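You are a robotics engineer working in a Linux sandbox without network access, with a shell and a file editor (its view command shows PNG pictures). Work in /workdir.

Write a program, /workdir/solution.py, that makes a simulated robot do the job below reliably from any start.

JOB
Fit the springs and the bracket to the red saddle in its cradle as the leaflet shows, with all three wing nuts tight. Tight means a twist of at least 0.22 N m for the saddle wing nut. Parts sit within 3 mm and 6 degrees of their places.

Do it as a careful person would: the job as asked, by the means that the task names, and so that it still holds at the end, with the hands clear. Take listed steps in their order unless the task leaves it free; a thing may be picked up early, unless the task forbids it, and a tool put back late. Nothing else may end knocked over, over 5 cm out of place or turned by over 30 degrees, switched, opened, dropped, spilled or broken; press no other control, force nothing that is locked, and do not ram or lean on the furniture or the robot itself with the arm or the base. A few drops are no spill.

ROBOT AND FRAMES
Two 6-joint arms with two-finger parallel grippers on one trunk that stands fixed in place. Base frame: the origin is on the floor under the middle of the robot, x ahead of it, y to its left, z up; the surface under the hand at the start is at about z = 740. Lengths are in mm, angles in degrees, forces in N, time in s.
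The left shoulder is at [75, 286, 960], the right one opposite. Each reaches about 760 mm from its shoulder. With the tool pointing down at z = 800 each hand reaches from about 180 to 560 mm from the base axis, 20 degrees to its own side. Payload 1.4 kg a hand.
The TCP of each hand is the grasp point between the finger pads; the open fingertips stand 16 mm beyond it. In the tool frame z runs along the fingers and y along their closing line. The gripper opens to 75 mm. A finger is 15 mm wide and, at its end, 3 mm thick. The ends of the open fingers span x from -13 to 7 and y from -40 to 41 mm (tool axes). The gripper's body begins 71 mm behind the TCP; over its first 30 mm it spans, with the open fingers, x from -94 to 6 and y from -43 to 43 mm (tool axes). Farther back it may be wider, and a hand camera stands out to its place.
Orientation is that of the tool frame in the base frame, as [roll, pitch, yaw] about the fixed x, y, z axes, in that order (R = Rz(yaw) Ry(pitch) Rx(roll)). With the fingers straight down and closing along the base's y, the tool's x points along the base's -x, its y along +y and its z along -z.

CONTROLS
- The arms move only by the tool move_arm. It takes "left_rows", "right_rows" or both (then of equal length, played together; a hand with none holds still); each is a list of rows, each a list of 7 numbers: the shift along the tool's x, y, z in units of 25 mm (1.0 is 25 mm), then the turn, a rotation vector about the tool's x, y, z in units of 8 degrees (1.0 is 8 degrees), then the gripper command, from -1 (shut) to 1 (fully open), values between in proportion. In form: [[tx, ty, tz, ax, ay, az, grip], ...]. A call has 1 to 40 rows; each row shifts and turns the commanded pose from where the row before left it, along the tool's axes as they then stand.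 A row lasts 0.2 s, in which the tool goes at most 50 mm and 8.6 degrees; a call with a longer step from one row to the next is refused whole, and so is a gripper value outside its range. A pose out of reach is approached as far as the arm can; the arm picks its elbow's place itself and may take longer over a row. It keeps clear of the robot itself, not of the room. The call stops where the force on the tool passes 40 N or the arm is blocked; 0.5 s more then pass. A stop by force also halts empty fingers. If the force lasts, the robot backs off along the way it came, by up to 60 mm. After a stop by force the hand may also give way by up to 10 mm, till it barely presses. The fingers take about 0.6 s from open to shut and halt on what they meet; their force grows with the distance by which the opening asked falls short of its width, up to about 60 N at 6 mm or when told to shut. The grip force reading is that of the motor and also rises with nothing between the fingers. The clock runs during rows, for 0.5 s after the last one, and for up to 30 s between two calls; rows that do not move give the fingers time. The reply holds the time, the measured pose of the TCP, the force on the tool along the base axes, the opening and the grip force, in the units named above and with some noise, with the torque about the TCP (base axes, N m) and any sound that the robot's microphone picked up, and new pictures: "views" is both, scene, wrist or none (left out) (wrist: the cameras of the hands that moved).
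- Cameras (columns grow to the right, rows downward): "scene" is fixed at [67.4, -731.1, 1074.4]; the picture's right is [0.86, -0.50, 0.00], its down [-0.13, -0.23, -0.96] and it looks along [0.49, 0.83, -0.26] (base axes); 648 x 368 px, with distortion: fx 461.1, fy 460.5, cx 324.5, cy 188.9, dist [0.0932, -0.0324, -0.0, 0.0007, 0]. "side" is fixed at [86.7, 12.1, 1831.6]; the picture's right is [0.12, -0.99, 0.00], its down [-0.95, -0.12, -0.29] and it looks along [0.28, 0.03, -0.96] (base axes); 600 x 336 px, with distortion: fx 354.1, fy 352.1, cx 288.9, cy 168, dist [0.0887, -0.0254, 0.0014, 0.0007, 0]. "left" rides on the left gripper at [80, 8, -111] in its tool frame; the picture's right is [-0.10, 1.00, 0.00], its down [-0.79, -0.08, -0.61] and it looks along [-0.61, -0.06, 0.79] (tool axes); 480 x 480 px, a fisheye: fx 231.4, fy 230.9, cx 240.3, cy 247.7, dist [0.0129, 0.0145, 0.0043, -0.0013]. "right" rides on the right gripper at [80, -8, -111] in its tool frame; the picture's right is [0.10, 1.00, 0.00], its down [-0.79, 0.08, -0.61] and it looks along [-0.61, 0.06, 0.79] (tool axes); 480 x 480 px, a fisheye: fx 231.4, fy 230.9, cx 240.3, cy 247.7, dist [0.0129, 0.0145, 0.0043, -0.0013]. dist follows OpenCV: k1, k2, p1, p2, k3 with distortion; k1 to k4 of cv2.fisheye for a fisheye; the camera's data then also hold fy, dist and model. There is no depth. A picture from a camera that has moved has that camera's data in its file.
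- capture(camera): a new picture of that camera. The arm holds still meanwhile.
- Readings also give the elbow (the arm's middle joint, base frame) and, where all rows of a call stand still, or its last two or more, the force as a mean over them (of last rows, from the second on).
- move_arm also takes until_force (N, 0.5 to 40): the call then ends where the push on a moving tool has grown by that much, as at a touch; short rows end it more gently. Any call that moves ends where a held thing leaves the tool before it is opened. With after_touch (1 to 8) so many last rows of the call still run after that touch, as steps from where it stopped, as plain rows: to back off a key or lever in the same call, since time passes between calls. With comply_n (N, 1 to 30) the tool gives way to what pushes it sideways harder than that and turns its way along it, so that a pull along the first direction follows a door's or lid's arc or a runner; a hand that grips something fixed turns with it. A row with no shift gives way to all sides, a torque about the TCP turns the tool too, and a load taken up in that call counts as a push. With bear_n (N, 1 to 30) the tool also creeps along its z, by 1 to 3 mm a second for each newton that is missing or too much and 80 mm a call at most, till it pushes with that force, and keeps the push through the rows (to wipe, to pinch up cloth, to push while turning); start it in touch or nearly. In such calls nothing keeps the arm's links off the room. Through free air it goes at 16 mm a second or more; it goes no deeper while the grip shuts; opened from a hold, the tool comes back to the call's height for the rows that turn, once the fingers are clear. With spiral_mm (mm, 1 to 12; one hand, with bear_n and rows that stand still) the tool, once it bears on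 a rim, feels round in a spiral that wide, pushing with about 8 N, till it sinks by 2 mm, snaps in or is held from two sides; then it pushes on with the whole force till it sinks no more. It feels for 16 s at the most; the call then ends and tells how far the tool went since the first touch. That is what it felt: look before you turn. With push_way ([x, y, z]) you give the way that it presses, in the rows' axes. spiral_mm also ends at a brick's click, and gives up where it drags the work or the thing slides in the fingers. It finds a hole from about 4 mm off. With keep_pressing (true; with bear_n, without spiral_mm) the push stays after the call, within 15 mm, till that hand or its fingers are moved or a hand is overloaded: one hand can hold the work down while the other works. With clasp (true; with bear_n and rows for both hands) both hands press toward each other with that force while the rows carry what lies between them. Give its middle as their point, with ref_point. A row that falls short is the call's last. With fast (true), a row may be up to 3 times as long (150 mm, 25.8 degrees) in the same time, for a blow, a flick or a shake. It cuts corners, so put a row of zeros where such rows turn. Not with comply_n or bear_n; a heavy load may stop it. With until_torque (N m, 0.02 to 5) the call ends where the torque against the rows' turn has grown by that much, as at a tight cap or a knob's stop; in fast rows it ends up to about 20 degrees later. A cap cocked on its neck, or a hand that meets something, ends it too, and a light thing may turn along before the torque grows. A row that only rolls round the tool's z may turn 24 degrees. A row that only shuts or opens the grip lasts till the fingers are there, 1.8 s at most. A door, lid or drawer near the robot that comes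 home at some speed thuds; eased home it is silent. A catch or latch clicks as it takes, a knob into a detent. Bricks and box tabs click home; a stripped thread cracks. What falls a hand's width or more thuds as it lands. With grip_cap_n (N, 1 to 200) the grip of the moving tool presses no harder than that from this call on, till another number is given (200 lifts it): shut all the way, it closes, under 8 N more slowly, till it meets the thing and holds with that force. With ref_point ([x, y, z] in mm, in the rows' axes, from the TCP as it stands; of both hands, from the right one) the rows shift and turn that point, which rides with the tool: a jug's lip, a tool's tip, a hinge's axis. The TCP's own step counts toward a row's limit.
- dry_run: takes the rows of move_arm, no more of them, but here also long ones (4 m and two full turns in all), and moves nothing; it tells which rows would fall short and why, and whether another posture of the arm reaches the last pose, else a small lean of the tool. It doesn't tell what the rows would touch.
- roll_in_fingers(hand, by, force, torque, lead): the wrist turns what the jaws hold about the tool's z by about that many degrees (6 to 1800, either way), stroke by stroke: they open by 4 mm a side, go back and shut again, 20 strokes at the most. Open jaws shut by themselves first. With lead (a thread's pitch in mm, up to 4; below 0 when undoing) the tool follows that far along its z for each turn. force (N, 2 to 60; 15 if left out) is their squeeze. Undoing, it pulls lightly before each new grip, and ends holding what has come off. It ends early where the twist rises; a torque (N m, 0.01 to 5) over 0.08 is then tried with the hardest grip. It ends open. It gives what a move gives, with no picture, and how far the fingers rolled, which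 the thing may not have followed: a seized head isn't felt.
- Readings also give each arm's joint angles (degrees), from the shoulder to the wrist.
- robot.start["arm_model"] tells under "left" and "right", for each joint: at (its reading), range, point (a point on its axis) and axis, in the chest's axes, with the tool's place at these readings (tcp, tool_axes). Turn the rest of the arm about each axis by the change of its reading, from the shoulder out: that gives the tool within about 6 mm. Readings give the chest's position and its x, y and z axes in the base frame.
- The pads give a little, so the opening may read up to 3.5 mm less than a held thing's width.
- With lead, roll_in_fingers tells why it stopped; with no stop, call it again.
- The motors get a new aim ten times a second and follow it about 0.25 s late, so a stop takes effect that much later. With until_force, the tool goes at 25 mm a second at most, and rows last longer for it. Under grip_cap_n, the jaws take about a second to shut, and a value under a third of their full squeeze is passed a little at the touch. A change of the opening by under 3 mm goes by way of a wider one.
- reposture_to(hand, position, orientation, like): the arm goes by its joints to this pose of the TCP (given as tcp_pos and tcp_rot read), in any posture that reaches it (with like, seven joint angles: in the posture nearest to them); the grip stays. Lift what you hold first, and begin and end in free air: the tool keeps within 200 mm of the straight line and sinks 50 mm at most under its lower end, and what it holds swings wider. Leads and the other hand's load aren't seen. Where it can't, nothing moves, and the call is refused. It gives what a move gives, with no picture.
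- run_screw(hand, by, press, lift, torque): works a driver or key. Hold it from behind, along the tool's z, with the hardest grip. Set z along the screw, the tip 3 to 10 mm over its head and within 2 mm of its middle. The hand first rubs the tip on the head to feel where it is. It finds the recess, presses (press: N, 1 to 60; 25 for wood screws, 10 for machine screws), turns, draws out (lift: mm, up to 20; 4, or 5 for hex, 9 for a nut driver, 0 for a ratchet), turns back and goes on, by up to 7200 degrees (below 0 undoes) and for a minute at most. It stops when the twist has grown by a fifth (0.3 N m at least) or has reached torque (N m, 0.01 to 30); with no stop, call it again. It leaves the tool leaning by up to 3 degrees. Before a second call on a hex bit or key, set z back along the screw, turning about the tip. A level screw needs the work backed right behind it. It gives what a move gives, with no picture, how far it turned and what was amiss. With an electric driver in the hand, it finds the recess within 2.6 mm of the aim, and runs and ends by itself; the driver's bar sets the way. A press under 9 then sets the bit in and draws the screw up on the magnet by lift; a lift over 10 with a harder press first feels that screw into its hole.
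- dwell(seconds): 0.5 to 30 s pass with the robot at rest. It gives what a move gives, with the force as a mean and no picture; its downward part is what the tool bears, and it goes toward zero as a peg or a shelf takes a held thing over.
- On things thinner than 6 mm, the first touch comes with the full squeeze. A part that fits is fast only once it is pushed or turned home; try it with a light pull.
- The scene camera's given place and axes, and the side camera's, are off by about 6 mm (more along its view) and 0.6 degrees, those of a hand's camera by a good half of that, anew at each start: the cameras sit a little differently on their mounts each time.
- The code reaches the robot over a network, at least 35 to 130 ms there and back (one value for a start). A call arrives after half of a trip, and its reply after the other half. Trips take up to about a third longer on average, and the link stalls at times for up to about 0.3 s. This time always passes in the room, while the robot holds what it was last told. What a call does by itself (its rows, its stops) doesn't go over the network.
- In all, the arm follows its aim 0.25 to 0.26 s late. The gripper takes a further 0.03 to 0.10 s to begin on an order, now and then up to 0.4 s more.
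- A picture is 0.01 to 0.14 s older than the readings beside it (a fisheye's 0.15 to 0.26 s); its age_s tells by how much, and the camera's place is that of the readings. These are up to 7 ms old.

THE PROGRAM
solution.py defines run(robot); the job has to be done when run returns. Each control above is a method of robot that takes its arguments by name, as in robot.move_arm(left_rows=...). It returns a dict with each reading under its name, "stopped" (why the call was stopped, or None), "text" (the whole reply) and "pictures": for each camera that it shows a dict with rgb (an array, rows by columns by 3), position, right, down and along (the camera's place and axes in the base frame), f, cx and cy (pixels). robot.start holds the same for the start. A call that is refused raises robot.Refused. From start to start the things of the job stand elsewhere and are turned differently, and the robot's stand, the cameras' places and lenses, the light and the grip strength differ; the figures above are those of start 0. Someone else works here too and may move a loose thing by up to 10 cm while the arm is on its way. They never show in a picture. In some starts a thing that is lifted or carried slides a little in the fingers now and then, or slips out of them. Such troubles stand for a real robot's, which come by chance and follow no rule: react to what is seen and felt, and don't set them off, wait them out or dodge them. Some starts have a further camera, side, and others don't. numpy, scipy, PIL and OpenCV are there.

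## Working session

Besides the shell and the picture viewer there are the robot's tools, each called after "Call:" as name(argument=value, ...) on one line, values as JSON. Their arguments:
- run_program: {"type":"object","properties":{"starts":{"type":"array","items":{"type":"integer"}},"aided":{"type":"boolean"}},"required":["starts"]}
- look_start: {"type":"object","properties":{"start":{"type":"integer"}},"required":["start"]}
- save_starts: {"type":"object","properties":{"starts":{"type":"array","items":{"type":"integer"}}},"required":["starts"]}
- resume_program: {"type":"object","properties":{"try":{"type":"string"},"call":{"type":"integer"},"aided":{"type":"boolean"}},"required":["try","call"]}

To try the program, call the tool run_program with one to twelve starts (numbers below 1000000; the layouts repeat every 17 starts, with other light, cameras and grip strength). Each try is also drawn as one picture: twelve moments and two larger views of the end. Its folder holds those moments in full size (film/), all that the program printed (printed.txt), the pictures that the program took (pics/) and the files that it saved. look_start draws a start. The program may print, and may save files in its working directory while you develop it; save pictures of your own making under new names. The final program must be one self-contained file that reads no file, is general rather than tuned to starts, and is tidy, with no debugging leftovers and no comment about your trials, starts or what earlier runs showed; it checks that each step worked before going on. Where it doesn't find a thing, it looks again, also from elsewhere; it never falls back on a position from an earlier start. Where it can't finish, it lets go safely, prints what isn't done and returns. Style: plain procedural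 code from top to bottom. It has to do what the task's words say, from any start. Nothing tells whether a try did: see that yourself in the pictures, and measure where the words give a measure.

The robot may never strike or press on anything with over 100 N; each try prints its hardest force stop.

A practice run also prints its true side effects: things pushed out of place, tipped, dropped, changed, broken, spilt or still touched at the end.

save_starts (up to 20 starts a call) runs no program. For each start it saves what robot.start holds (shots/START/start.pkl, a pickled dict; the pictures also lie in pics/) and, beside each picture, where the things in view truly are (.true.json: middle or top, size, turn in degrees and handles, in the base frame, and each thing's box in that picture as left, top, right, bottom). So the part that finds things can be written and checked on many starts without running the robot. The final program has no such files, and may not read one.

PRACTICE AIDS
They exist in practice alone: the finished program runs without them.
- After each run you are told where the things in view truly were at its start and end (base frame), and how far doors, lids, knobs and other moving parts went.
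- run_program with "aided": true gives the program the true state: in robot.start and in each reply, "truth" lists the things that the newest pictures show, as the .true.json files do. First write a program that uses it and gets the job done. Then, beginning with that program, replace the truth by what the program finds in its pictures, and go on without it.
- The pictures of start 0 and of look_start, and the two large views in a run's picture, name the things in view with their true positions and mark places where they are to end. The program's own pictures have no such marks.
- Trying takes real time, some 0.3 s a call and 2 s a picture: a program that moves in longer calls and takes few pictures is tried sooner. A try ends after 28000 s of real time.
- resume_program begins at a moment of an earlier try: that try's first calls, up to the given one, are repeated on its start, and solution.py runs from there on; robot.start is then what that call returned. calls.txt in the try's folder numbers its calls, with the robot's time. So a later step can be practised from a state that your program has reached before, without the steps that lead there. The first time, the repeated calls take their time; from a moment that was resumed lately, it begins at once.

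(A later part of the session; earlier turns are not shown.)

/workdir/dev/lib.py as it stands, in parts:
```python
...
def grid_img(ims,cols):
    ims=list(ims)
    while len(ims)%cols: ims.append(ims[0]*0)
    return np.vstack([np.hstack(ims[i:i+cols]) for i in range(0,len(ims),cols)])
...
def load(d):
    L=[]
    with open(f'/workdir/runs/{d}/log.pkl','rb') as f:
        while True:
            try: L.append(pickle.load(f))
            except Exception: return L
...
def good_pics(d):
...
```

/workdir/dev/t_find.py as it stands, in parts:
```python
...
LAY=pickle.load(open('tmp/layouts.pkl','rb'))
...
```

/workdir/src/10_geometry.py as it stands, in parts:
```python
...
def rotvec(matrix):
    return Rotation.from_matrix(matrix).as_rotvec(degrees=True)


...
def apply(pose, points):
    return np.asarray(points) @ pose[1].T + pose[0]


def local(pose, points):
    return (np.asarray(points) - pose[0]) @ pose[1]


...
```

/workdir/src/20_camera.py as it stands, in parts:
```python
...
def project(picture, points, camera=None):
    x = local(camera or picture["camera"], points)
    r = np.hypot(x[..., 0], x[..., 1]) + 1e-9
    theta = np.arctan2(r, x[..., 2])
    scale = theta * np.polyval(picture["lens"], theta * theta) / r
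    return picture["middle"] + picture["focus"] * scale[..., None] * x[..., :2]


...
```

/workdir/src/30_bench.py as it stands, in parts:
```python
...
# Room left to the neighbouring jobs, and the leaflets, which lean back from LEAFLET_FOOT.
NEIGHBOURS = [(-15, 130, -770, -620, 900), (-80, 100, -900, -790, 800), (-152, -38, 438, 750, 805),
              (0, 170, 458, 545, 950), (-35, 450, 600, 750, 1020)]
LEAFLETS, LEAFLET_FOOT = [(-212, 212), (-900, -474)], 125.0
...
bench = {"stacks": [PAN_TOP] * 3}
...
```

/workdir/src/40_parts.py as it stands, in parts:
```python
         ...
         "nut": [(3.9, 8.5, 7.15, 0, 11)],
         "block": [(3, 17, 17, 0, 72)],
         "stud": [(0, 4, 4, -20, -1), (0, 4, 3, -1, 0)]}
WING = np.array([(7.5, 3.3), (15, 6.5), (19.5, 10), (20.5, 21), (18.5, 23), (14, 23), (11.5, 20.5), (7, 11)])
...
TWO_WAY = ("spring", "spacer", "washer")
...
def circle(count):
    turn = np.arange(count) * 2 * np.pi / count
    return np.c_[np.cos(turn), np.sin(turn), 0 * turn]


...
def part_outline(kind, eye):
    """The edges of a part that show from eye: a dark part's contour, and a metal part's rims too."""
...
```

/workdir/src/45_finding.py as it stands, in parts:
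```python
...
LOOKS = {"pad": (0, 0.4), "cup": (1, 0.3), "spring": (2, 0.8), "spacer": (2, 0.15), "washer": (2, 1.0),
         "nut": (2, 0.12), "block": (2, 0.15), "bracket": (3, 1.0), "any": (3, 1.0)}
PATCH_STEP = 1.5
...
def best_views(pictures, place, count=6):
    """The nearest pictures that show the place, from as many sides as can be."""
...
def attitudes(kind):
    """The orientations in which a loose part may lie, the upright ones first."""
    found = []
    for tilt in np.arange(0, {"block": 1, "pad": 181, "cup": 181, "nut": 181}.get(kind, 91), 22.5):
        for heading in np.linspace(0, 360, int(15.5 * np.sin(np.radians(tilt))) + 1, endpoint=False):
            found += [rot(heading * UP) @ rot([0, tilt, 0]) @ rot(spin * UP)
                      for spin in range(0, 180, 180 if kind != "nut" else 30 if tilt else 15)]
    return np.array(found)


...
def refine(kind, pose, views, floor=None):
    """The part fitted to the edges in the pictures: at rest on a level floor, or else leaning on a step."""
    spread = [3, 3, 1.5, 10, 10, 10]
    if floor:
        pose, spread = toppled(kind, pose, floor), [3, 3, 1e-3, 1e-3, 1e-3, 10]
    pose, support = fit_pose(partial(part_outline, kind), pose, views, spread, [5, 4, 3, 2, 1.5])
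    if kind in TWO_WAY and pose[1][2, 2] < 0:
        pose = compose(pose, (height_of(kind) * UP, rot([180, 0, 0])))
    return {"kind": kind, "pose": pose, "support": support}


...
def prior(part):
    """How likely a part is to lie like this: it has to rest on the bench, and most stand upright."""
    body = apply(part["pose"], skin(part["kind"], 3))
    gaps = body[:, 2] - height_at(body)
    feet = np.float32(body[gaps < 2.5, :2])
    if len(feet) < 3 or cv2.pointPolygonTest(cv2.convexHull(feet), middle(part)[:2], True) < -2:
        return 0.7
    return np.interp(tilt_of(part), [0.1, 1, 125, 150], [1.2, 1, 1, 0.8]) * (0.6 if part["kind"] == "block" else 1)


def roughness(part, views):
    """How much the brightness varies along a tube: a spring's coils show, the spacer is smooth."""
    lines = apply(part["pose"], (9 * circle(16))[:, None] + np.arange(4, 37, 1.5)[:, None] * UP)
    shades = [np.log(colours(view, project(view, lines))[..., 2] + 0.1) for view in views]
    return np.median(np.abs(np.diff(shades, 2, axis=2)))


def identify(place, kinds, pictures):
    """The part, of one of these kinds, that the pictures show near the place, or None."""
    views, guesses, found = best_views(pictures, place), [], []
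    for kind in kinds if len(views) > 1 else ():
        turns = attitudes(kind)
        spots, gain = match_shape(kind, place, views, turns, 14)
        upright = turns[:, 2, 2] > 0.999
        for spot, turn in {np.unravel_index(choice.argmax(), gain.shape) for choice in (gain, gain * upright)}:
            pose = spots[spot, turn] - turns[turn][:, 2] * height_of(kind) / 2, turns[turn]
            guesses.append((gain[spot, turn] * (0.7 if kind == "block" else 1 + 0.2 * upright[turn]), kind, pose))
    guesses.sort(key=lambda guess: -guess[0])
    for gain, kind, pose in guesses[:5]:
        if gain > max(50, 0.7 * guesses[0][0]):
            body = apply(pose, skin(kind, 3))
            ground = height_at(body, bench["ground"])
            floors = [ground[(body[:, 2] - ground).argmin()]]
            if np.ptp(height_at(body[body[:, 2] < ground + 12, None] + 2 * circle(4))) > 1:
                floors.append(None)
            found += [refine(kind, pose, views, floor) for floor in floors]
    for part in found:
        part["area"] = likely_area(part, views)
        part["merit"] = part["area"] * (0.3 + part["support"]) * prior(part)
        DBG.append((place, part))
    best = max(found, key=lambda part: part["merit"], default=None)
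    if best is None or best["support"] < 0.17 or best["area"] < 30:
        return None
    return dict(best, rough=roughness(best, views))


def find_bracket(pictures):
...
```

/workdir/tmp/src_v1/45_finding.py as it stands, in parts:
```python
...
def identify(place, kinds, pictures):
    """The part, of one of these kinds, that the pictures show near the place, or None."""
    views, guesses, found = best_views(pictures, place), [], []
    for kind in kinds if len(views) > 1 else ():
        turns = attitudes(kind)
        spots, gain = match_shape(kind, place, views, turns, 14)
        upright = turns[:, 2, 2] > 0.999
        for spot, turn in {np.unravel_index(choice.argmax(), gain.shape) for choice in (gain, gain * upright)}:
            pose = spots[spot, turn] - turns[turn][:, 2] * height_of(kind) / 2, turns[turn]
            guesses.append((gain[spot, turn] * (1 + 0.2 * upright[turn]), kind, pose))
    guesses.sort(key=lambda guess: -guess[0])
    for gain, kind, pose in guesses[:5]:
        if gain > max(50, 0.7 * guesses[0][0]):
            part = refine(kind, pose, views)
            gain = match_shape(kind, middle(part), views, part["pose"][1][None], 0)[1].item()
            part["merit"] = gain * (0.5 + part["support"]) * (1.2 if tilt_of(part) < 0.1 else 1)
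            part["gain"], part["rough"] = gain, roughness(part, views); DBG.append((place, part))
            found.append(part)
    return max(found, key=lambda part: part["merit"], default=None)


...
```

```bash
cd /workdir && cat dev/mk.sh dev/rec.py dev/aid.py dev/e5.py dev/t_find.py dev/lib.py dev/fake.py dev/t_fake.py dev/show.py; ls runs | tr '\n' ' '; ls tmp | tr '\n' ' '; du -sh runs; df -h /workdir | tail -1
```

```text
#!/bin/bash
cd /workdir; cat src/*.py dev/rec.py "$@" > solution.py; python -m py_compile solution.py
# dev recorder: wraps the robot, logs every call to log.pkl (append mode) and log.txt
import pickle, time, traceback, types
np.set_printoptions(suppress=True, precision=2, linewidth=250)
REC = {'n': 0, 'clock': 0, 'truth': [], 't0': time.time(), 'pics': 0}
def log(*a):
    with open('log.txt', 'a') as f: print('[%d %.0f]' % (REC['n'], REC['clock']), *[('%.2f' % x if isinstance(x, (float, np.floating)) else x) for x in a], file=f)
def dump(**e):
    with open('log.pkl', 'ab') as f: pickle.dump(dict(e, n=REC['n']), f)
def note_truth(T):
    for t in T or []:
        REC['truth'] = [k for k in REC['truth'] if not (k['name'] == t['name'] and np.abs(np.array(k['centre']) - t['centre']).max() < 8)] + [t]
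_take_picture, _play = take_picture, play
def take_picture(robot, hand):
    p = _take_picture(robot, hand); REC['pics'] += 1; p['n'] = REC['n']
    dump(kind='pic', hand=hand, shot=REC['shot'], q=p['q'], slack=p['slack'], width=p['width'], truth=REC['now'], error=arms[hand]['error'].copy())
    return p
def play(robot, hand, path, opening=None, **o):
    r = _play(robot, hand, path, opening, **o)
    dump(kind='move', hand=hand, **{k: arms[hand][k] for k in ('q', 'aim', 'width', 'force', 'torque')})
    return r
def recorded(robot):
    def wrap(name):
        def f(**k):
            r = getattr(robot, name)(**k); REC['n'] += 1; REC['last'] = r
            REC['clock'] = r.get('clock', REC['clock'])
            if name == 'capture':
                REC['shot'] = r['pictures'][k['camera']]; REC['now'] = r.get('truth'); note_truth(r.get('truth'))
            elif r.get('stopped'): log('STOPPED', r['stopped'])
            if name != 'capture':
                for l in r['text'].split('\n'):
                    if 'sound' in l or 'thud' in l or 'click' in l or 'crack' in l or 'short' in l: log('TEXT', l)
            return r
        return f
    note_truth(robot.start.get('truth'))
    return types.SimpleNamespace(start=robot.start, Refused=robot.Refused, **{n: wrap(n) for n in ('move_arm', 'capture', 'dwell', 'roll_in_fingers', 'reposture_to', 'dry_run')})
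def run(robot):
    try: main(recorded(robot))
    except Exception: log(traceback.format_exc()); print(traceback.format_exc()[-600:])
    log('END real %.0f s, pics %d' % (time.time() - REC['t0'], REC['pics']))
KIND={'rubber pad':'pad','coil spring':'spring','nose spacer':'spacer','spring cup':'cup','saddle bracket':'bracket','saddle washer':'washer','saddle wing nut':'nut','pedal block':'block'}
def truth_parts(T,P=None):
    out=[]
    for t in T:
        if t['name'] in KIND:
            k=KIND[t['name']];R=rot([0,0,t['yaw']+(90 if k=='bracket' else 0)])@rot([t['tilt'],0,0]);c=np.array(t['centre'],float)
            pose=(c-R@[0,-22.5*(k=='bracket'),height_of(k)/2],R)
            if t['tilt']<3:
                z=height_at(pose[0]);pose[0][2]=z if abs(z-pose[0][2])<2 else t['foot_top_z'][0]
                if P:
                    Q=sorted(P,key=lambda p:np.linalg.norm(p['camera'][0]-c))[:7]
                    pose,_=fit_pose(partial(part_outline,k),pose,Q,[3,3,.001,.001,.001,5],[4,2,1.5])
            out.append(dict(kind=k,pose=pose,tilt=t['tilt'],truth=t))
    return out
rng=np.random.default_rng(int(time.time()*1e6)%2**31)
def direct(kind,studs):
    best=None
    for part in parts:
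        if part['kind']!=kind or part['tilt']>3: continue
        map_obstacles(part)
        for hand in HANDS:
            seen=set()
            for g in grips(part,hand):
                if g['tilt'] in seen or abs(g['tilt'])>30 or (kind=='nut' and g['width']>20): continue
                seen.add(g['tilt']);hold=compose(invert(g['tool']),part['pose'])
                for st in studs:
                    for s,w in placings(hand,hold,stud_pose(st,800),g['opening'],45)[::3]:
                        top=(stud_pose(st)[0],w[1]);t=compose(top,invert(hold))
                        T=stack([turned(t,a*t[1][:,1],top[0]) for a in (-24,0,24)])
                        room=min(joint_room(hand,shifted(T,20*UP)).min(),25)
                        sc=g['score']+s-.1*abs(g['tilt'])+.3*room
                        if room>3 and clearance(T,40)[1].min()>5 and (best is None or sc>best[0]): best=(sc,part,g,st,w)
    return best
def state(tag,hand,top,A,**k):
    p=held_pose(hand);a=arms[hand];rel=(p[0]-top[0])@A
    log(tag,rel,'tilt',rotvec(p[1]@top[1].T)@A,'F',a['force']@A,'Tz',a['torque'][2],'w',a['width'],*k.values())
    dump(kind='state',tag=tag,rel=rel,force=a['force']@A,torque=a['torque'],q=a['q'],aim=a['aim'],hand=hand,part=a['held']['kind'],**k)
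    return rel
def main(robot):
    take_readings(robot.start)
    for h in HANDS: reset_aim(robot,h)
    P=survey(robot);log('cal',bench['frame'][0],bench['saddle'][0],rotvec(bench['saddle'][1]),len(P))
    dump(kind='cal',error={h:arms[h]['error'] for h in HANDS},frame=bench['frame'],saddle=bench['saddle'])
    T=[]
    for t in REC['truth'][::-1]:
        if sum(k['name']==t['name'] for k in T)<4: T.append(t)
    parts[:]=truth_parts(T,P);map_obstacles();del P
    for kind in ('pad','cup','washer','nut'):
        b=direct(kind,[0,1,2])
        if not b: log('no plan',kind);continue
        _,part,g,st,target=b;hand=g['hand'];map_obstacles();log('PLAN',kind,hand,st,g['tilt'],g['touch'],part['pose'][0],part['truth']['centre'])
        ok=take(robot,part,g)
        parts[:]=[p for p in parts if p is not part];map_obstacles()
        if not ok: arms[hand]['held']=None;set_fingers(robot,hand,50);continue
        top=(stud_pose(st)[0],target[1]);y=unit(holding(hand,top)[1][:,1]*[1,1,0]);x=np.cross(UP,y)
        def at(s,z,tilt,o=0): return holding(hand,(top[0]+s*d+z*UP+o*y,rot(tilt*np.cross(UP,d))@top[1]))
        travel(robot,hand,posture(hand,holding(hand,shifted(top,28*UP))));log('q',arms[hand]['q'])
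        for trial in range(8 if kind!='nut' else 6):
            sg=1 if trial%2 else -1;d=sg*x;A=np.c_[d,y,UP]
            th=rng.choice([12,17,22]) if kind!='nut' else 0;press=rng.choice([1.5,3.5]);side=rng.choice([1.5,3.5]);o=rng.choice([0,0,-1,1,-2,2])
            glide(robot,hand,shifted(at(0,16,th),-x*max(BANDS[kind][0]+7-16*np.tan(np.radians(32+g['tilt']+sg*th)),0)),60)
            pic=take_picture(robot,hand);see_held(hand,pic);see_saddle(hand,pic,[st]);top=(stud_pose(st)[0],top[1])
            log('TRIAL',kind,'sg',sg,'th',th,'press',press,'side',side,'o',o)
            dump(kind='trial',part=kind,sg=sg,th=th,press=press,side=side,o=o,held=dict(arms[hand]['held']),top=top)
            if kind=='nut':
                s=rng.choice([0,0,-2,2]);settle(robot,hand,at(s,5,0,o));state('hover',hand,top,A)
                glide(robot,hand,at(s,-6,0,o),15);r=state('land',hand,top,A)
                def spin(a,b,z,f): follow(robot,hand,[holding(hand,(top[0]+A@r+z*UP,rot(t*UP)@top[1])) for t in np.linspace(a,b,int(abs(a-b)/7)+3)],f*UP)
                n=0
                while n<120 and joint_room(hand,holding(hand,(top[0],rot(-(n+5)*UP)@top[1])))>4: n+=5
                spin(0,-n,-1,-3);state('turn',hand,top,A,by=n)
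                spin(-n,-n,4,0);state('pull',hand,top,A)
                spin(-n,-n,0,0);spin(-n,0,0,0);state('back',hand,top,A)
                for k in range(4):
                    spin(4*k,4*k+4,6,0)
                    if state('off',hand,top,A)[2]>r[2]+4: break
                else: break
                continue
            settle(robot,hand,at(4,5,th,o));state('hover',hand,top,A)
            glide(robot,hand,at(4,-6,th,o),15);z=state('land',hand,top,A)[2]
            t=np.linspace(0,1,9)
            follow(robot,hand,[at(4-6*k,z-2,th,o) for k in t],[-press*UP-side*k*d for k in t]);state('slid',hand,top,A)
            t=np.linspace(0,1,7)[1:]
            follow(robot,hand,[at(-2+2*k,z-2-6*k,th*(1-k),o*(1-k)) for k in t],[(-press*UP-side*d)*(1-k*k) for k in t]);r=state('level',hand,top,A)
            log('RESULT',r[2]-z)
            glide(robot,hand,at(0,12,0),30)
        glide(robot,hand,at(30,20,0));glide(robot,hand,holding(hand,(apply(bench['saddle'],[0,{'pad':0,'cup':110,'washer':-50,'nut':50}[kind],845]),top[1])))
        glide(robot,hand,shifted(tool_pose(hand),-75*UP))
        set_fingers(robot,hand,arms[hand]['width']+10);arms[hand]['held']=None
        t=tool_pose(hand);glide(robot,hand,shifted(t,(870-t[0][2])*UP));take_picture(robot,hand)
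import sys;sys.path.insert(0,'dev')
from lib import *
exec(open('dev/aid.py').read())
LAY=pickle.load(open('tmp/layouts.pkl','rb'))
V='-v' in sys.argv
A=[a for a in sys.argv[1:] if a[0]!='-']
for d in (ALL[int(A[0])::2] if A[0] in '01' else A):
    P=good_pics(d);T=LAY[int(d.split('start')[1])%17];t0=time.time();DBG.clear();parts.clear()
    b=find_bracket(P);parts.extend([b] if b else [])
    F=parts+find_parts(P,['pad','spring','spacer','cup','washer','nut','block'])
    pickle.dump(F,open(f'tmp/parts_{d}.pkl','wb'))
    out=['== %s %.1f s'%(d,time.time()-t0)];used=set();errs=[]
    sh=lambda g:'%s%s t%.0f g%.0f s%.2f'%(g['kind'],middle(g).round().astype(int).tolist(),tilt_of(g),g.get('area',0),g['support'])
    for g in F:
        i=min(range(len(T)),key=lambda i:np.linalg.norm(T[i]['centre']-middle(g)));t=T[i];c=apply(g['pose'],[0,-22.5*(g['kind']=='bracket'),height_of(g['kind'])/2]);e=np.linalg.norm(t['centre']-c)
        tl=tilt_of(g);tl=min(tl,180-tl) if g['kind'] in('spring','spacer','washer') else tl
        ok=KIND[t['name']][:2]==g['kind'][:2] and e<6 and abs(tl-t['tilt'])<7
        if e<15: used.add(i)
        if e<15 and g['kind'] in('spring','spacer'): out[0]+=' %s:%.3f'%(t['name'][-6:-3],g['rough'])
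        if ok: errs.append(g['support'])
        if V or not ok:
            pl=[p for p,k in DBG if isinstance(k,dict) and k['pose'] is g['pose']]
            out.append('  '+sh(g)+(' TRUE %s %s %d'%(KIND[t['name']],t['centre'],t['tilt']) if e<25 else ' FALSE')+' | '+'; '.join('%s t%.0f g%.0f s%.2f'%(k['kind'],tilt_of(k),k['area'],k['support']) for p,k in DBG if pl and p is pl[0] and isinstance(k,dict) and k is not g and e<25))
    out+=['  MISSED %s %s'%(t['name'],t['centre']) for i,t in enumerate(T) if i not in used]
    out[0]+=' min support %.2f'%min(errs)
    print('\n'.join(out),flush=True)
import pickle,glob,time,sys,json,os
for _f in sorted(glob.glob('/workdir/src/*.py')): exec(compile(open(_f).read(),_f,'exec'))
np.set_printoptions(suppress=True, precision=2, linewidth=200)
def rd(r,h): return np.array(r[h+'_tcp_pos'],float),Rotation.from_euler('xyz',r[h+'_tcp_rot'],degrees=True).as_matrix()
def old_pics(s,cal=True,run='004'):
    L=pickle.load(open(f'/workdir/runs/{run}_start{s}/log.pkl','rb'));P=[];T={}
    for h in HANDS: arms[h]['error']=pickle.load(open(f'/workdir/tmp/cal{s}.pkl','rb'))[h] if cal else USUAL_ERROR.copy()
    for e in L:
        h=e['hand'];q=inverse(h,rd(e['read'],h));P.append(make_picture(h,e['pic'],q,np.tanh((inverse(h,e['cmd'])-q)/.1),e['read'][h+'_gripper_width']))
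        for t in e['truth']:
            if not any(k[0]==t['name'] and np.abs(np.array(k[1])-t['centre']).max()<4 for k in T): T[(t['name'],tuple(t['centre']))]=t
    return P,list(T.values())
def grid_img(ims,cols):
    ims=list(ims)
    while len(ims)%cols: ims.append(ims[0]*0)
    return np.vstack([np.hstack(ims[i:i+cols]) for i in range(0,len(ims),cols)])
def zoom(p,X,size,n=600):
    e=p['camera'][0];d=unit(np.array(X,float)-e);r=unit(np.cross(d,UP));dn=np.cross(d,r)
    u=np.linspace(-size/2,size/2,n);g=X+u[None,:,None]*r+u[:,None,None]*dn
    return np.ascontiguousarray(sample(p['rgb'],project(p,g),cv2.INTER_LANCZOS4)[...,::-1])
def ortho(P,low,high,z,step=1.0,power=4):
    g=level_grid(low,high,z,step);acc=0;ws=1e-30
    for p in P:
        px=project(p,g);d=g-p['camera'][0];r=np.linalg.norm(d,axis=-1)
        w=sample(cv2.erode(p['open'],np.ones((9,9))),px,cv2.INTER_NEAREST)*((-d[...,2]/r)/(r/200))**power
        acc=acc+sample(p['rgb'],px,cv2.INTER_CUBIC)*w[...,None];ws=ws+w
    return np.ascontiguousarray(np.uint8(acc/ws[...,None])[...,::-1])
def layout(s):
    T=[]
    for f in sorted(glob.glob(f'/workdir/shots/{s%17}/pics/*.true.json')):
        for t in json.load(open(f))['things']:
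            if not any(k['name']==t['name'] and np.abs(np.array(k['centre'])-t['centre']).max()<4 for k in T): T.append(t)
    return T
def load(d):
    L=[]
    with open(f'/workdir/runs/{d}/log.pkl','rb') as f:
        while True:
            try: L.append(pickle.load(f))
            except Exception: return L
def pics_of(L,lo=0,hi=10**9):
    c=[e for e in L if e['kind']=='cal'];P=[]
    if c: bench['frame']=c[0]['frame'];bench['saddle']=c[0].get('saddle',c[0]['frame'])
    if 'heights' not in bench: map_bench()
    for e in L:
        if e['kind']=='pic' and lo<=e['n']<=hi:
            arms[e['hand']]['error']=c[0]['error'][e['hand']] if c and e['n']<=c[0]['n'] else e['error']
            p=make_picture(e['hand'],e['shot'],e['q'],e['slack'] if 'slack' in e else np.tanh(e['lag']/.1),e['width']);p['truth']=e['truth'];p['n']=e['n'];P.append(p)
    return P
def good_pics(d):
    f=f'/workdir/tmp/good_{d}.pkl'
    if d[:3]=='004': P=old_pics(int(d[9:]),False)[0][::1]
    else:
        L=load(d);c=[e for e in L if e['kind']=='cal'];P=pics_of(L,0,c[0]['n'] if c else 59)
    if 'heights' not in bench: map_bench()
    if not os.path.exists(f):
        if d[:3]=='004': keep=set(np.random.default_rng(0).permutation(len(P))[:32]);Q=[p for i,p in enumerate(P) if i in keep]
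        else: Q=P
        for h in HANDS: arms[h]['error']=USUAL_ERROR.copy()
        for p in Q: locate_picture(p)
        calibrate(Q,match_features(Q),(10,5,2,1));m=match_features(Q);place_bench(calibrate(Q,m,(5,2,1)));G=calibrate(Q,m,(3,1.5,.7,.4,.4),height_at);place_bench(G)
        near=[p for p in G if np.linalg.norm(p["camera"][0]-bench["frame"][0]-STUD_TOP*UP)<330]
        bench["saddle"],_=fit_pose(studs_outline,bench["saddle"],near,[3,3,1e-3,1e-3,1e-3,1],[4,3,2,1.5])
        pickle.dump(dict(good=[i for i,p in enumerate(P) if any(p is g for g in G)],error={h:arms[h]['error'] for h in HANDS},frame=bench['frame'],saddle=bench['saddle']),open(f,'wb'))
    c=pickle.load(open(f,'rb'));bench.update(frame=c['frame'],saddle=c['saddle'])
    for h in HANDS: arms[h]['error']=c['error'][h]
    P=[P[i] for i in c['good']]
    for p in P: locate_picture(p)
    return P
ALL=['006_start17','006_start18','006_start24','006_start27','004_start22','004_start29']+[f'007_start{s}' for s in (35,36,37,38,40,42,43,45,47,48,49,50)]
# crude offline stand-in to catch plain bugs: replays one picture, arm follows its aim exactly
import types
def fake_robot(run='006_start24'):
    L=load(run);shots={e['hand']:e['shot'] for e in L if e['kind']=='pic'}
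    st={h:[forward(h,PARKED[h]),75.] for h in HANDS}
    def reply():
        r={'stopped':None,'text':'','clock':0}
        for h in HANDS:
            r.update({h+'_tcp_pos':st[h][0][0],h+'_tcp_rot':Rotation.from_matrix(st[h][0][1]).as_euler('xyz',degrees=True),h+'_gripper_width':max(st[h][1],31),h+'_wrist_force':[0,0,0],h+'_wrist_torque':[0,0,0],h+'_grip_force':0,h+'_joint angles':[0]*7})
        return r
    def move_arm(**k):
        for h in HANDS:
            for row in k.get(h+'_rows',[]):
                row=np.array(row);assert np.isfinite(row).all();st[h]=[compose(st[h][0],(row[:3]*25,rot(row[3:6]*8))),(row[6]+1)*37.5]
        return reply()
    def capture(camera): return {'pictures':{camera:shots[camera]},'truth':[]}
    return types.SimpleNamespace(start=reply(),Refused=KeyError,move_arm=move_arm,capture=capture,dwell=lambda **k:reply(),reposture_to=lambda **k:reply(),dry_run=lambda **k:reply(),roll_in_fingers=lambda **k:reply())
def fake_survey(robot,run='006_start24'):
    L=load(run);P=pics_of(L,0,59);take_readings(robot.start)
    for a in arms.values(): a['aim']=a['q']
    for p in P: note_truth(p['truth'])
    bench['saddle']=bench['frame'];map_obstacles();return P
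import sys;sys.path.insert(0,'/workdir/dev')
exec(open('/workdir/dev/lib.py').read())
for f in ['rec.py','fake.py']+sys.argv[1:]: exec(compile(open('/workdir/dev/'+f).read(),f,'exec'))
os.chdir('/workdir/tmp');[os.path.exists(f) and os.remove(f) for f in ('log.txt','log.pkl')]
survey=fake_survey;dump=lambda **k:0
run(fake_robot())
import sys,re
for l in open(f'/workdir/runs/{sys.argv[1]}/log.txt'):
    if len(sys.argv)>2 and not re.search(sys.argv[2],l): continue
    l=re.sub(r'-?\d+\.\d+',lambda m:('%.1f'%float(m[0])) if abs(float(m[0]))>=1 else m[0].replace('0.','.',1),l)
    print(re.sub(r'\[ ','[',re.sub(r' +',' ',l.rstrip()))[:int(sys.argv[3]) if len(sys.argv)>3 else 250])
002_start0 003_start0 003_start1 003_start2 004_start17 004_start18 004_start19 004_start20 004_start22 004_start24 004_start25 004_start26 004_start27 004_start29 005_start0 006_start17 006_start18 006_start24 006_start27 007_start35 007_start36 007_start37 007_start38 007_start40 007_start42 007_start43 007_start45 007_start47 007_start48 007_start49 007_start50 008_start38 008_start43 009_start45 010_start45 011_start51 011_start52 011_start55 011_start58 011_start60 011_start63 a.png b.png b.py c.py cal17.pkl cal18.pkl cal19.pkl cal20.pkl cal22.pkl cal24.pkl cal25.pkl cal26.pkl cal27.pkl cal29.pkl cals.pkl cloud17.pkl cloud18.pkl cloud19.pkl cloud20.pkl cloud24.pkl cloud27.pkl f.py f0.txt f1.txt good_004_start22.pkl good_004_start29.pkl good_006_start17.pkl good_006_start18.pkl good_006_start24.pkl good_006_start27.pkl good_007_start35.pkl good_007_start36.pkl good_007_start37.pkl good_007_start38.pkl good_007_start40.pkl good_007_start42.pkl good_007_start43.pkl good_007_start45.pkl good_007_start47.pkl good_007_start48.pkl good_007_start49.pkl good_007_start50.pkl layouts.pkl lens.py log.txt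 match17.pkl match18.pkl match19.pkl match20.pkl match24.pkl match27.pkl mon.txt o0 o1 o2 parts_004_start22.pkl parts_004_start29.pkl parts_006_start17.pkl parts_006_start18.pkl parts_006_start24.pkl parts_006_start27.pkl parts_007_start35.pkl parts_007_start36.pkl parts_007_start37.pkl parts_007_start38.pkl parts_007_start40.pkl parts_007_start42.pkl parts_007_start43.pkl parts_007_start45.pkl parts_007_start47.pkl parts_007_start48.pkl parts_007_start49.pkl parts_007_start50.pkl scene0.png scene1.png scene2.png sfm17.pkl sfm18.pkl sfm19.pkl sfm20.pkl sfm22.pkl sfm24.pkl sfm25.pkl sfm26.pkl sfm27.pkl sfm29.pkl sheet.py side0.png side1.png side2.png src_v1 t.py 2.1G	runs
/dev/vda        252G  3.6G   78G   5% /
```

View /workdir/start0/pics/000_side.png

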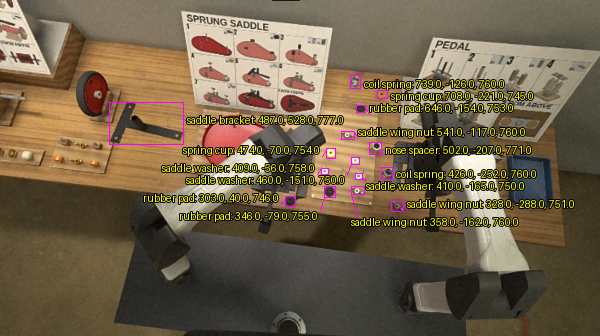

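```bash
cd /workdir && cat > tmp/t.py <<'EOF'
import pickle,numpy as np
L=pickle.load(open('tmp/layouts.pkl','rb'))
print(L[0][0])
B={'l':np.array([60,300]),'r':np.array([60,-300])}
for i in range(17):
    o=[]
    for t in L[i]:
        c=np.array(t['centre']);r=min(np.linalg.norm(c[:2]-b) for b in B.values())
        if t['tilt']>3 or r>640 or 'bracket' in t['name']: o.append('%s r%.0f t%d z%.0f'%(t['name'].split()[-1],r,t['tilt'],c[2])+(' yaw%d %s'%(t['yaw'],c[:2]) if 'bracket' in t['name'] else ''))
    print(i,len(L[i]),'; '.join(o))
EOF
python tmp/t.py; cat dev/t_plan.py
```

```text
{'name': 'rubber pad', 'centre': [303.0, 40.0, 746.0], 'size': [32.0, 32.0, 13.0], 'yaw': 40.0, 'tilt': 0, 'foot_top_z': [740.0, 753.0], 'box': [221, 148, 240, 167]}
0 16 pad r604 t28 z753; spring r701 t0 z760; cup r653 t0 z745; bracket r484 t0 z777 yaw-97 [487. 528.]
1 16 pad r334 t19 z751; spring r701 t0 z760; spacer r502 t69 z759; bracket r418 t0 z777 yaw-95 [444. 466.]; nut r362 t42 z755; nut r717 t0 z751
2 16 cup r506 t6 z746; spacer r678 t0 z762; bracket r530 t0 z777 yaw-174 [578. 414.]; nut r309 t120 z747
3 16 washer r437 t41 z756; pad r605 t32 z753; washer r390 t24 z754; spring r236 t90 z754; cup r672 t0 z745; bracket r449 t0 z777 yaw-5 [464. 495.]; nut r436 t85 z749
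4 16 pad r655 t0 z746; spring r681 t0 z760; bracket r409 t0 z777 yaw177 [431. 471.]; nut r416 t15 z753
5 16 spring r560 t57 z762; bracket r399 t0 z777 yaw-35 [413. 486.]; nut r653 t0 z751
6 16 pad r673 t0 z746; washer r383 t33 z756; bracket r413 t0 z777 yaw11 [423. 497.]; nut r698 t0 z751; nut r528 t7 z752
7 16 spring r622 t90 z754; spacer r681 t0 z762; bracket r424 t0 z777 yaw18 [400. 553.]
8 16 pad r712 t0 z746; spring r641 t0 z760; bracket r573 t0 z777 yaw2 [596. 503.]; nut r246 t120 z747
9 16 cup r531 t43 z749; bracket r436 t0 z777 yaw68 [471. 446.]; nut r675 t0 z751
10 16 pad r308 t29 z753; washer r289 t24 z754; bracket r452 t0 z777 yaw-175 [400. 598.]
11 16 pad r674 t0 z746; spring r577 t57 z762; cup r674 t0 z745; spring r426 t90 z754; bracket r494 t0 z777 yaw1 [484. 554.]
12 16 pad r731 t0 z746; spring r722 t0 z760; bracket r404 t0 z777 yaw-117 [461. 347.]
13 16 pad r679 t0 z746; spring r697 t0 z760; bracket r442 t0 z777 yaw-80 [474. 455.]
14 16 washer r413 t29 z755; pad r655 t0 z746; bracket r444 t0 z777 yaw177 [416. 566.]; nut r435 t17 z753
15 16 pad r682 t0 z746; cup r682 t0 z745; bracket r504 t0 z777 yaw173 [516. 515.]
16 16 spring r714 t0 z760; bracket r365 t0 z777 yaw101 [388. 459.]
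exec(open('dev/lib.py').read())
KIND={'rubber pad':'pad','coil spring':'spring','nose spacer':'spacer','spring cup':'cup','saddle bracket':'bracket','saddle washer':'washer','saddle wing nut':'nut','pedal block':'block'}
for s in range(17):
    T=layout(s);b=np.array([t for t in T if t['name']=='pedal block'][0]['centre']);c=b+[20,524,0]
    print(s,c[:2],'studs rL',[int(np.linalg.norm(c[:2]+x-BASE['left'][:2])) for x in STUDS],'rR',[int(np.linalg.norm(c[:2]+x-BASE['right'][:2])) for x in STUDS])
    print('    ',' '.join('%s:%d/%d%s'%(KIND[t['name']][:3],np.linalg.norm((t['centre']-BASE['left'])[:2]),np.linalg.norm((t['centre']-BASE['right'])[:2]),'(t%d)'%t['tilt'] if t['tilt']>3 else '') for t in sorted(T,key=lambda t:t['name']) if t['name'] in KIND and t['name']!='pedal block'))
```

```bash
cd /workdir && cut -c1-230 tmp/f0.txt | head -50
```

```text
== 006_start17 14.6 s spr:0.037 spr:0.059 spa:0.009 min support 0.33
  spacer[446, -340, 761] t0 g743 s0.34 TRUE block [445.0, -335.0, 776.0] 0 | spacer t0 g743 s0.34; spring t0 g705 s0.34; spacer t0 g638 s0.33; spring t0 g545 s0.34; block t0 g1014 s0.29
== 006_start24 12.7 s spr:0.042 spr:0.057 spa:0.005  bl:0.016 min support 0.37
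  pad[636, -151, 746] t0 g335 s0.38 TRUE pad [642.0, -152.0, 746.0] 0 | pad t0 g335 s0.38
  spacer[675, -22, 761] t0 g674 s0.55 TRUE spacer [682.0, -22.0, 762.0] 0 | spacer t0 g674 s0.55; spring t0 g615 s0.53
  spacer[392, -287, 762] t0 g416 s0.35 TRUE block [395.0, -285.0, 776.0] 0 | spacer t0 g416 s0.35; spacer t0 g342 s0.28; block t0 g642 s0.25; spring t0 g334 s0.32
  spacer[577, 463, 762] t35 g160 s0.27 FALSE | 
== 004_start22 12.2 s spr:0.071 spr:0.129 spa:0.006 min support 0.48
  spacer[442, -339, 762] t0 g645 s0.36 TRUE block [445.0, -335.0, 776.0] 0 | spacer t0 g645 s0.36; spring t0 g595 s0.34; spacer t0 g590 s0.31; spring t0 g508 s0.30; block t0 g862 s0.29
  spacer[537, 5, 762] t65 g588 s0.44 TRUE spring [535.0, 3.0, 762.0] 57 | spacer t90 g573 s0.39; spacer t65 g588 s0.44; spacer t0 g459 s0.41; spacer t5 g458 s0.44; spring t90 g297 s0.40; spring t43 g468 s0.39
  nut[691, -162, 751] t0 g111 s0.60 TRUE nut [697.0, -158.0, 751.0] 0 | nut t0 g111 s0.60
  spacer[465, -362, 762] t0 g141 s0.20 FALSE | 
  MISSED pedal block [445.0, -335.0, 776.0]
== 007_start35 12.9 s spa:0.004 spr:0.113 spr:0.089  bl:0.013 min support 0.45
  spacer[496, -387, 761] t0 g441 s0.46 TRUE block [495.0, -385.0, 776.0] 0 | spacer t0 g441 s0.46; spacer t0 g373 s0.43; spring t0 g396 s0.44; spring t0 g266 s0.39
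== 007_start37 12.7 s spr:0.033 spa:0.009 spr:0.068 min support 0.33
  spacer[290, -238, 761] t0 g303 s0.41 TRUE spring [288.0, -241.0, 754.0] 90 | spacer t90 g408 s0.32; spacer t0 g303 s0.41; spring t90 g359 s0.41; spring t63 g357 s0.35
  spacer[444, -340, 762] t0 g622 s0.42 TRUE block [445.0, -335.0, 776.0] 0 | spacer t0 g622 s0.42; spring t0 g569 s0.39; spacer t0 g553 s0.36; spring t0 g413 s0.37; block t0 g836 s0.33
  nut[377, 0, 747] t119 g319 s0.39 TRUE nut [378.0, 1.0, 749.0] 85 | nut t119 g319 s0.39; spacer t90 g371 s0.28; spacer t88 g365 s0.28; spacer t0 g250 s0.24; spacer t2 g253 s0.25; nut t0 g211 s0.30
  nut[279, -249, 747] t118 g108 s0.44 TRUE spring [288.0, -241.0, 754.0] 90 | spacer t90 g124 s0.25; spacer t50 g117 s0.36; spring t90 g100 s0.32; spring t47 g95 s0.42; nut t118 g108 s0.44; nut t136 g105 s0.45
== 007_start40 10.9 s spr:0.086  bl:0.011 spr:0.026 spa:0.007 min support 0.31
  spacer[446, -338, 762] t0 g639 s0.38 TRUE block [445.0, -335.0, 776.0] 0 | spacer t0 g639 s0.38; spring t0 g595 s0.35; spacer t0 g563 s0.33; spring t0 g472 s0.32; block t0 g871 s0.26
== 007_start43 11.6 s spr:0.059 spa:0.008 spr:0.044 min support 0.45
  spacer[446, -392, 762] t0 g469 s0.37 TRUE block [445.0, -385.0, 776.0] 0 | spacer t0 g469 s0.37; spacer t0 g394 s0.37; spring t0 g391 s0.34; block t0 g642 s0.29; spring t0 g236 s0.37
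  MISSED pedal block [445.0, -385.0, 776.0]
== 007_start47 11.5 s spr:0.101 spa:0.009 spr:0.056 min support 0.44
  spacer[496, -389, 761] t0 g504 s0.42 TRUE block [495.0, -385.0, 776.0] 0 | spacer t0 g504 s0.42; spacer t0 g402 s0.37; spring t0 g397 s0.42
  MISSED pedal block [495.0, -385.0, 776.0]
== 007_start49 14.6 s spr:0.073  bl:0.011 spr:0.035 spa:0.006 min support 0.34
  bracket[531, 515, 777] t0 g0 s0.46 TRUE bracket [516.0, 515.0, 777.0] 0 | 
  cup[699, -95, 745] t0 g244 s0.36 TRUE cup [710.0, -94.0, 745.0] 0 | cup t0 g244 s0.36; cup t180 g267 s0.42
  spacer[445, -338, 762] t0 g614 s0.31 TRUE block [445.0, -335.0, 776.0] 0 | spacer t0 g614 s0.31; spring t0 g542 s0.31; spacer t0 g508 s0.29; spring t0 g394 s0.28; block t0 g784 s0.26
  pad[728, -230, 746] t0 g239 s0.32 TRUE pad [739.0, -234.0, 746.0] 0 | pad t0 g239 s0.32
```

```bash
cd /workdir && python - <<'EOF'
import re
def sub(f,a,b,n=1):
    s=open(f).read();assert s.count(a)>=1,(f,a);open(f,'w').write(s.replace(a,b) if n==0 else s.replace(a,b,n))
sub('src/30_bench.py','''NEIGHBOURS = [(-15, 130, -770, -620, 900), (-80, 100, -900, -790, 800), (-152, -38, 438, 750, 805),
              (0, 170, 458, 545, 950), (-35, 450, 600, 750, 1020)]''','''NEIGHBOURS = [(-45, 5, -549, -499, 815), (-15, 130, -770, -620, 900), (-80, 100, -900, -790, 800),
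              (-152, -38, 438, 750, 805), (0, 170, 458, 545, 950), (-35, 450, 600, 750, 1020)]''')
sub('src/40_parts.py','''         "block": [(3, 17, 17, 0, 72)],\n''','')
f='src/45_finding.py'
sub(f,' "block": (2, 0.15),','')
sub(f,'{"block": 1, "pad": 181, "cup": 181, "nut": 181}.get(kind, 91)','91 if kind in TWO_WAY else 181')
sub(f,' * (0.6 if part["kind"] == "block" else 1)','')
sub(f,'(0.7 if kind == "block" else 1 + 0.2 * upright[turn])','(1 + 0.2 * upright[turn])')
sub(f,'''    for part in found:
        part["area"]''','''    for part in found:
        if part["kind"] in ("spring", "spacer"):
            kind = "spring" if roughness(part, views) > 0.016 else "spacer"
            part.update(refine(kind, part["pose"], views, part["floor"]))
        part["area"]''')
sub(f,'"pose": pose, "support": support}','"pose": pose, "support": support, "floor": floor}')
sub('dev/t_find.py',",'block'])","])")
sub('dev/t_find.py',"T=LAY[int(d.split('start')[1])%17];","T=[t for t in LAY[int(d.split('start')[1])%17] if 'block' not in t['name']];")
EOF
cat > dev/sub.py <<'EOF'
def sub(f,a,b,n=1):
    f='/workdir/'+f if f[0]!='/' else f
    s=open(f).read();assert s.count(a)>=1,(f,a);open(f,'w').write(s.replace(a,b) if n==0 else s.replace(a,b,n))
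EOF
export OMP_NUM_THREADS=1 OPENBLAS_NUM_THREADS=1; python dev/t_find.py 0 > tmp/f0.txt 2>&1 & python dev/t_find.py 1 > tmp/f1.txt 2>&1; wait; cut -c1-200 tmp/f0.txt tmp/f1.txt
```

```text
== 006_start17 13.5 s spr:0.037 spr:0.061 spa:0.009 min support 0.50
== 006_start24 14.3 s spr:0.044 spr:0.057 spa:0.005 min support 0.40
  pad[636, -151, 746] t0 g335 s0.38 TRUE pad [642.0, -152.0, 746.0] 0 | pad t0 g335 s0.38
  spacer[676, -22, 761] t0 g675 s0.56 TRUE spacer [682.0, -22.0, 762.0] 0 | spacer t0 g671 s0.55; spacer t0 g675 s0.56
  spacer[576, 462, 761] t37 g157 s0.26 FALSE | 
== 004_start22 15.6 s spr:0.073 spr:0.133 spa:0.006 min support 0.52
  spring[535, 2, 762] t68 g468 s0.42 TRUE spring [535.0, 3.0, 762.0] 57 | spring t90 g444 s0.37; spring t68 g468 s0.42; spring t0 g240 s0.44; spring t3 g224 s0.45; spring t90 g275 s0.39; spring t44 g4
  nut[691, -162, 751] t0 g111 s0.60 TRUE nut [697.0, -158.0, 751.0] 0 | nut t0 g111 s0.60
== 007_start35 13.5 s spa:0.004 spr:0.114 spr:0.092 min support 0.50
== 007_start37 13.6 s spr:0.263 spa:0.009 spr:0.069 min support 0.42
  nut[377, 0, 747] t119 g319 s0.39 TRUE nut [378.0, 1.0, 749.0] 85 | nut t119 g319 s0.39; spring t90 g16 s0.33; spring t88 g45 s0.31; spring t0 g-4 s0.25; spring t2 g-6 s0.24; nut t0 g211 s0.30
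== 007_start40 12.7 s spr:0.086 spr:0.025 spa:0.007 min support 0.43
== 007_start43 9.8 s spr:0.059 spa:0.008 spr:0.043 min support 0.46
== 007_start47 10.7 s spr:0.106 spa:0.008 spr:0.056 min support 0.46
== 007_start49 10.9 s spr:0.077 spr:0.034 spa:0.007 min support 0.39
  bracket[531, 515, 777] t0 g0 s0.46 TRUE bracket [516.0, 515.0, 777.0] 0 | 
  cup[699, -95, 745] t0 g244 s0.36 TRUE cup [710.0, -94.0, 745.0] 0 | cup t0 g244 s0.36; cup t180 g267 s0.42
  pad[728, -230, 746] t0 g239 s0.32 TRUE pad [739.0, -234.0, 746.0] 0 | pad t0 g239 s0.32
== 006_start18 12.6 s spa:0.005 spr:0.081 spr:0.125 min support 0.44
  nut[359, -98, 755] t50 g120 s0.56 TRUE nut [360.0, -98.0, 755.0] 42 | nut t42 g103 s0.29; nut t50 g120 s0.56; nut t0 g90 s0.27; nut t12 g106 s0.32
== 006_start27 19.7 s spr:0.101 spr:0.068 spa:0.007 min support 0.43
  MISSED rubber pad [269.0, -220.0, 746.0]
== 004_start29 14.3 s spa:0.008 spr:0.014 spr:0.036 min support 0.49
  spacer[776, -321, 761] t0 g510 s0.39 TRUE spring [782.0, -323.0, 760.0] 0 | spacer t0 g503 s0.38; spacer t0 g510 s0.39
== 007_start36 12.4 s spa:0.006 spr:0.026 spr:0.081 min support 0.41
  bracket[594, 417, 777] t0 g0 s0.55 TRUE bracket [578.0, 414.0, 777.0] 0 | 
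== 007_start38 10.7 s spr:0.060 spa:0.006 spr:0.055 min support 0.45
== 007_start42 11.8 s spa:0.005 spr:0.063 spr:0.041 min support 0.49
== 007_start45 12.1 s spr:0.123 spa:0.006 spr:0.194 min support 0.42
  cup[698, -106, 745] t0 g306 s0.52 TRUE cup [705.0, -104.0, 745.0] 0 | cup t0 g306 s0.52
  spring[557, 4, 761] t67 g361 s0.44 TRUE spring [555.0, 3.0, 762.0] 57 | spring t90 g336 s0.41; spring t69 g326 s0.43; spring t0 g163 s0.44; spring t90 g351 s0.40; spring t67 g361 s0.44
== 007_start48 9.6 s spr:0.033 spr:0.025 spa:0.010 min support 0.39
  nut[411, 48, 754] t8 g183 s0.44 TRUE nut [414.0, 48.0, 753.0] 17 | nut t0 g152 s0.29; nut t8 g183 s0.44
== 007_start50 10.6 s spr:0.039 spr:0.074 spa:0.006 min support 0.36
  bracket[453, 435, 777] t0 g0 s0.64 FALSE | 
  MISSED saddle bracket [388.0, 459.0, 777.0]
```

```bash
cd /workdir && rm -f tmp/a.png && cat > tmp/t.py <<'EOF'
import sys;sys.path.insert(0,'dev')
from lib import *
ims=[]
for d in ('007_start36','007_start49'):
    P=good_pics(d);b=find_bracket(P);print(b['pose'][0],rotvec(b['pose'][1]),bench['frame'][0])
    for p in best_views(P,b['pose'][0],3):
        im=cv2.resize(p['rgb'][...,::-1],None,fx=2,fy=2)
        pts=part_outline('bracket',local(b['pose'],p['camera'][0]))[0][0]
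        px=project(p,apply(b['pose'],pts))*2+.5
        for u in px: cv2.circle(im,tuple(int(v) for v in u),1,(0,255,0),-1)
        c=np.clip(px.mean(0).astype(int),200,760);ims.append(im[c[1]-200:c[1]+200,c[0]-200:c[0]+200])
        print([(t['centre'],t['yaw']) for t in p['truth'] if 'bracket' in t['name']])
cv2.imwrite('tmp/a.png',grid_img(ims,3))
EOF
python tmp/t.py
```

```text
[594.28 417.48 740.  ] [  0.     0.   -84.46] [512.52  90.48  -0.  ]
[([578.0, 414.0, 777.0], -174.0)]
[([578.0, 414.0, 777.0], -174.0)]
[([578.0, 414.0, 777.0], -174.0)]
[531.37 515.09 740.  ] [  0.     0.   -97.19] [460.86 192.35  -0.  ]
[([516.0, 515.0, 777.0], 173.0)]
[([516.0, 515.0, 777.0], 173.0)]
[([516.0, 515.0, 777.0], 173.0)]
```

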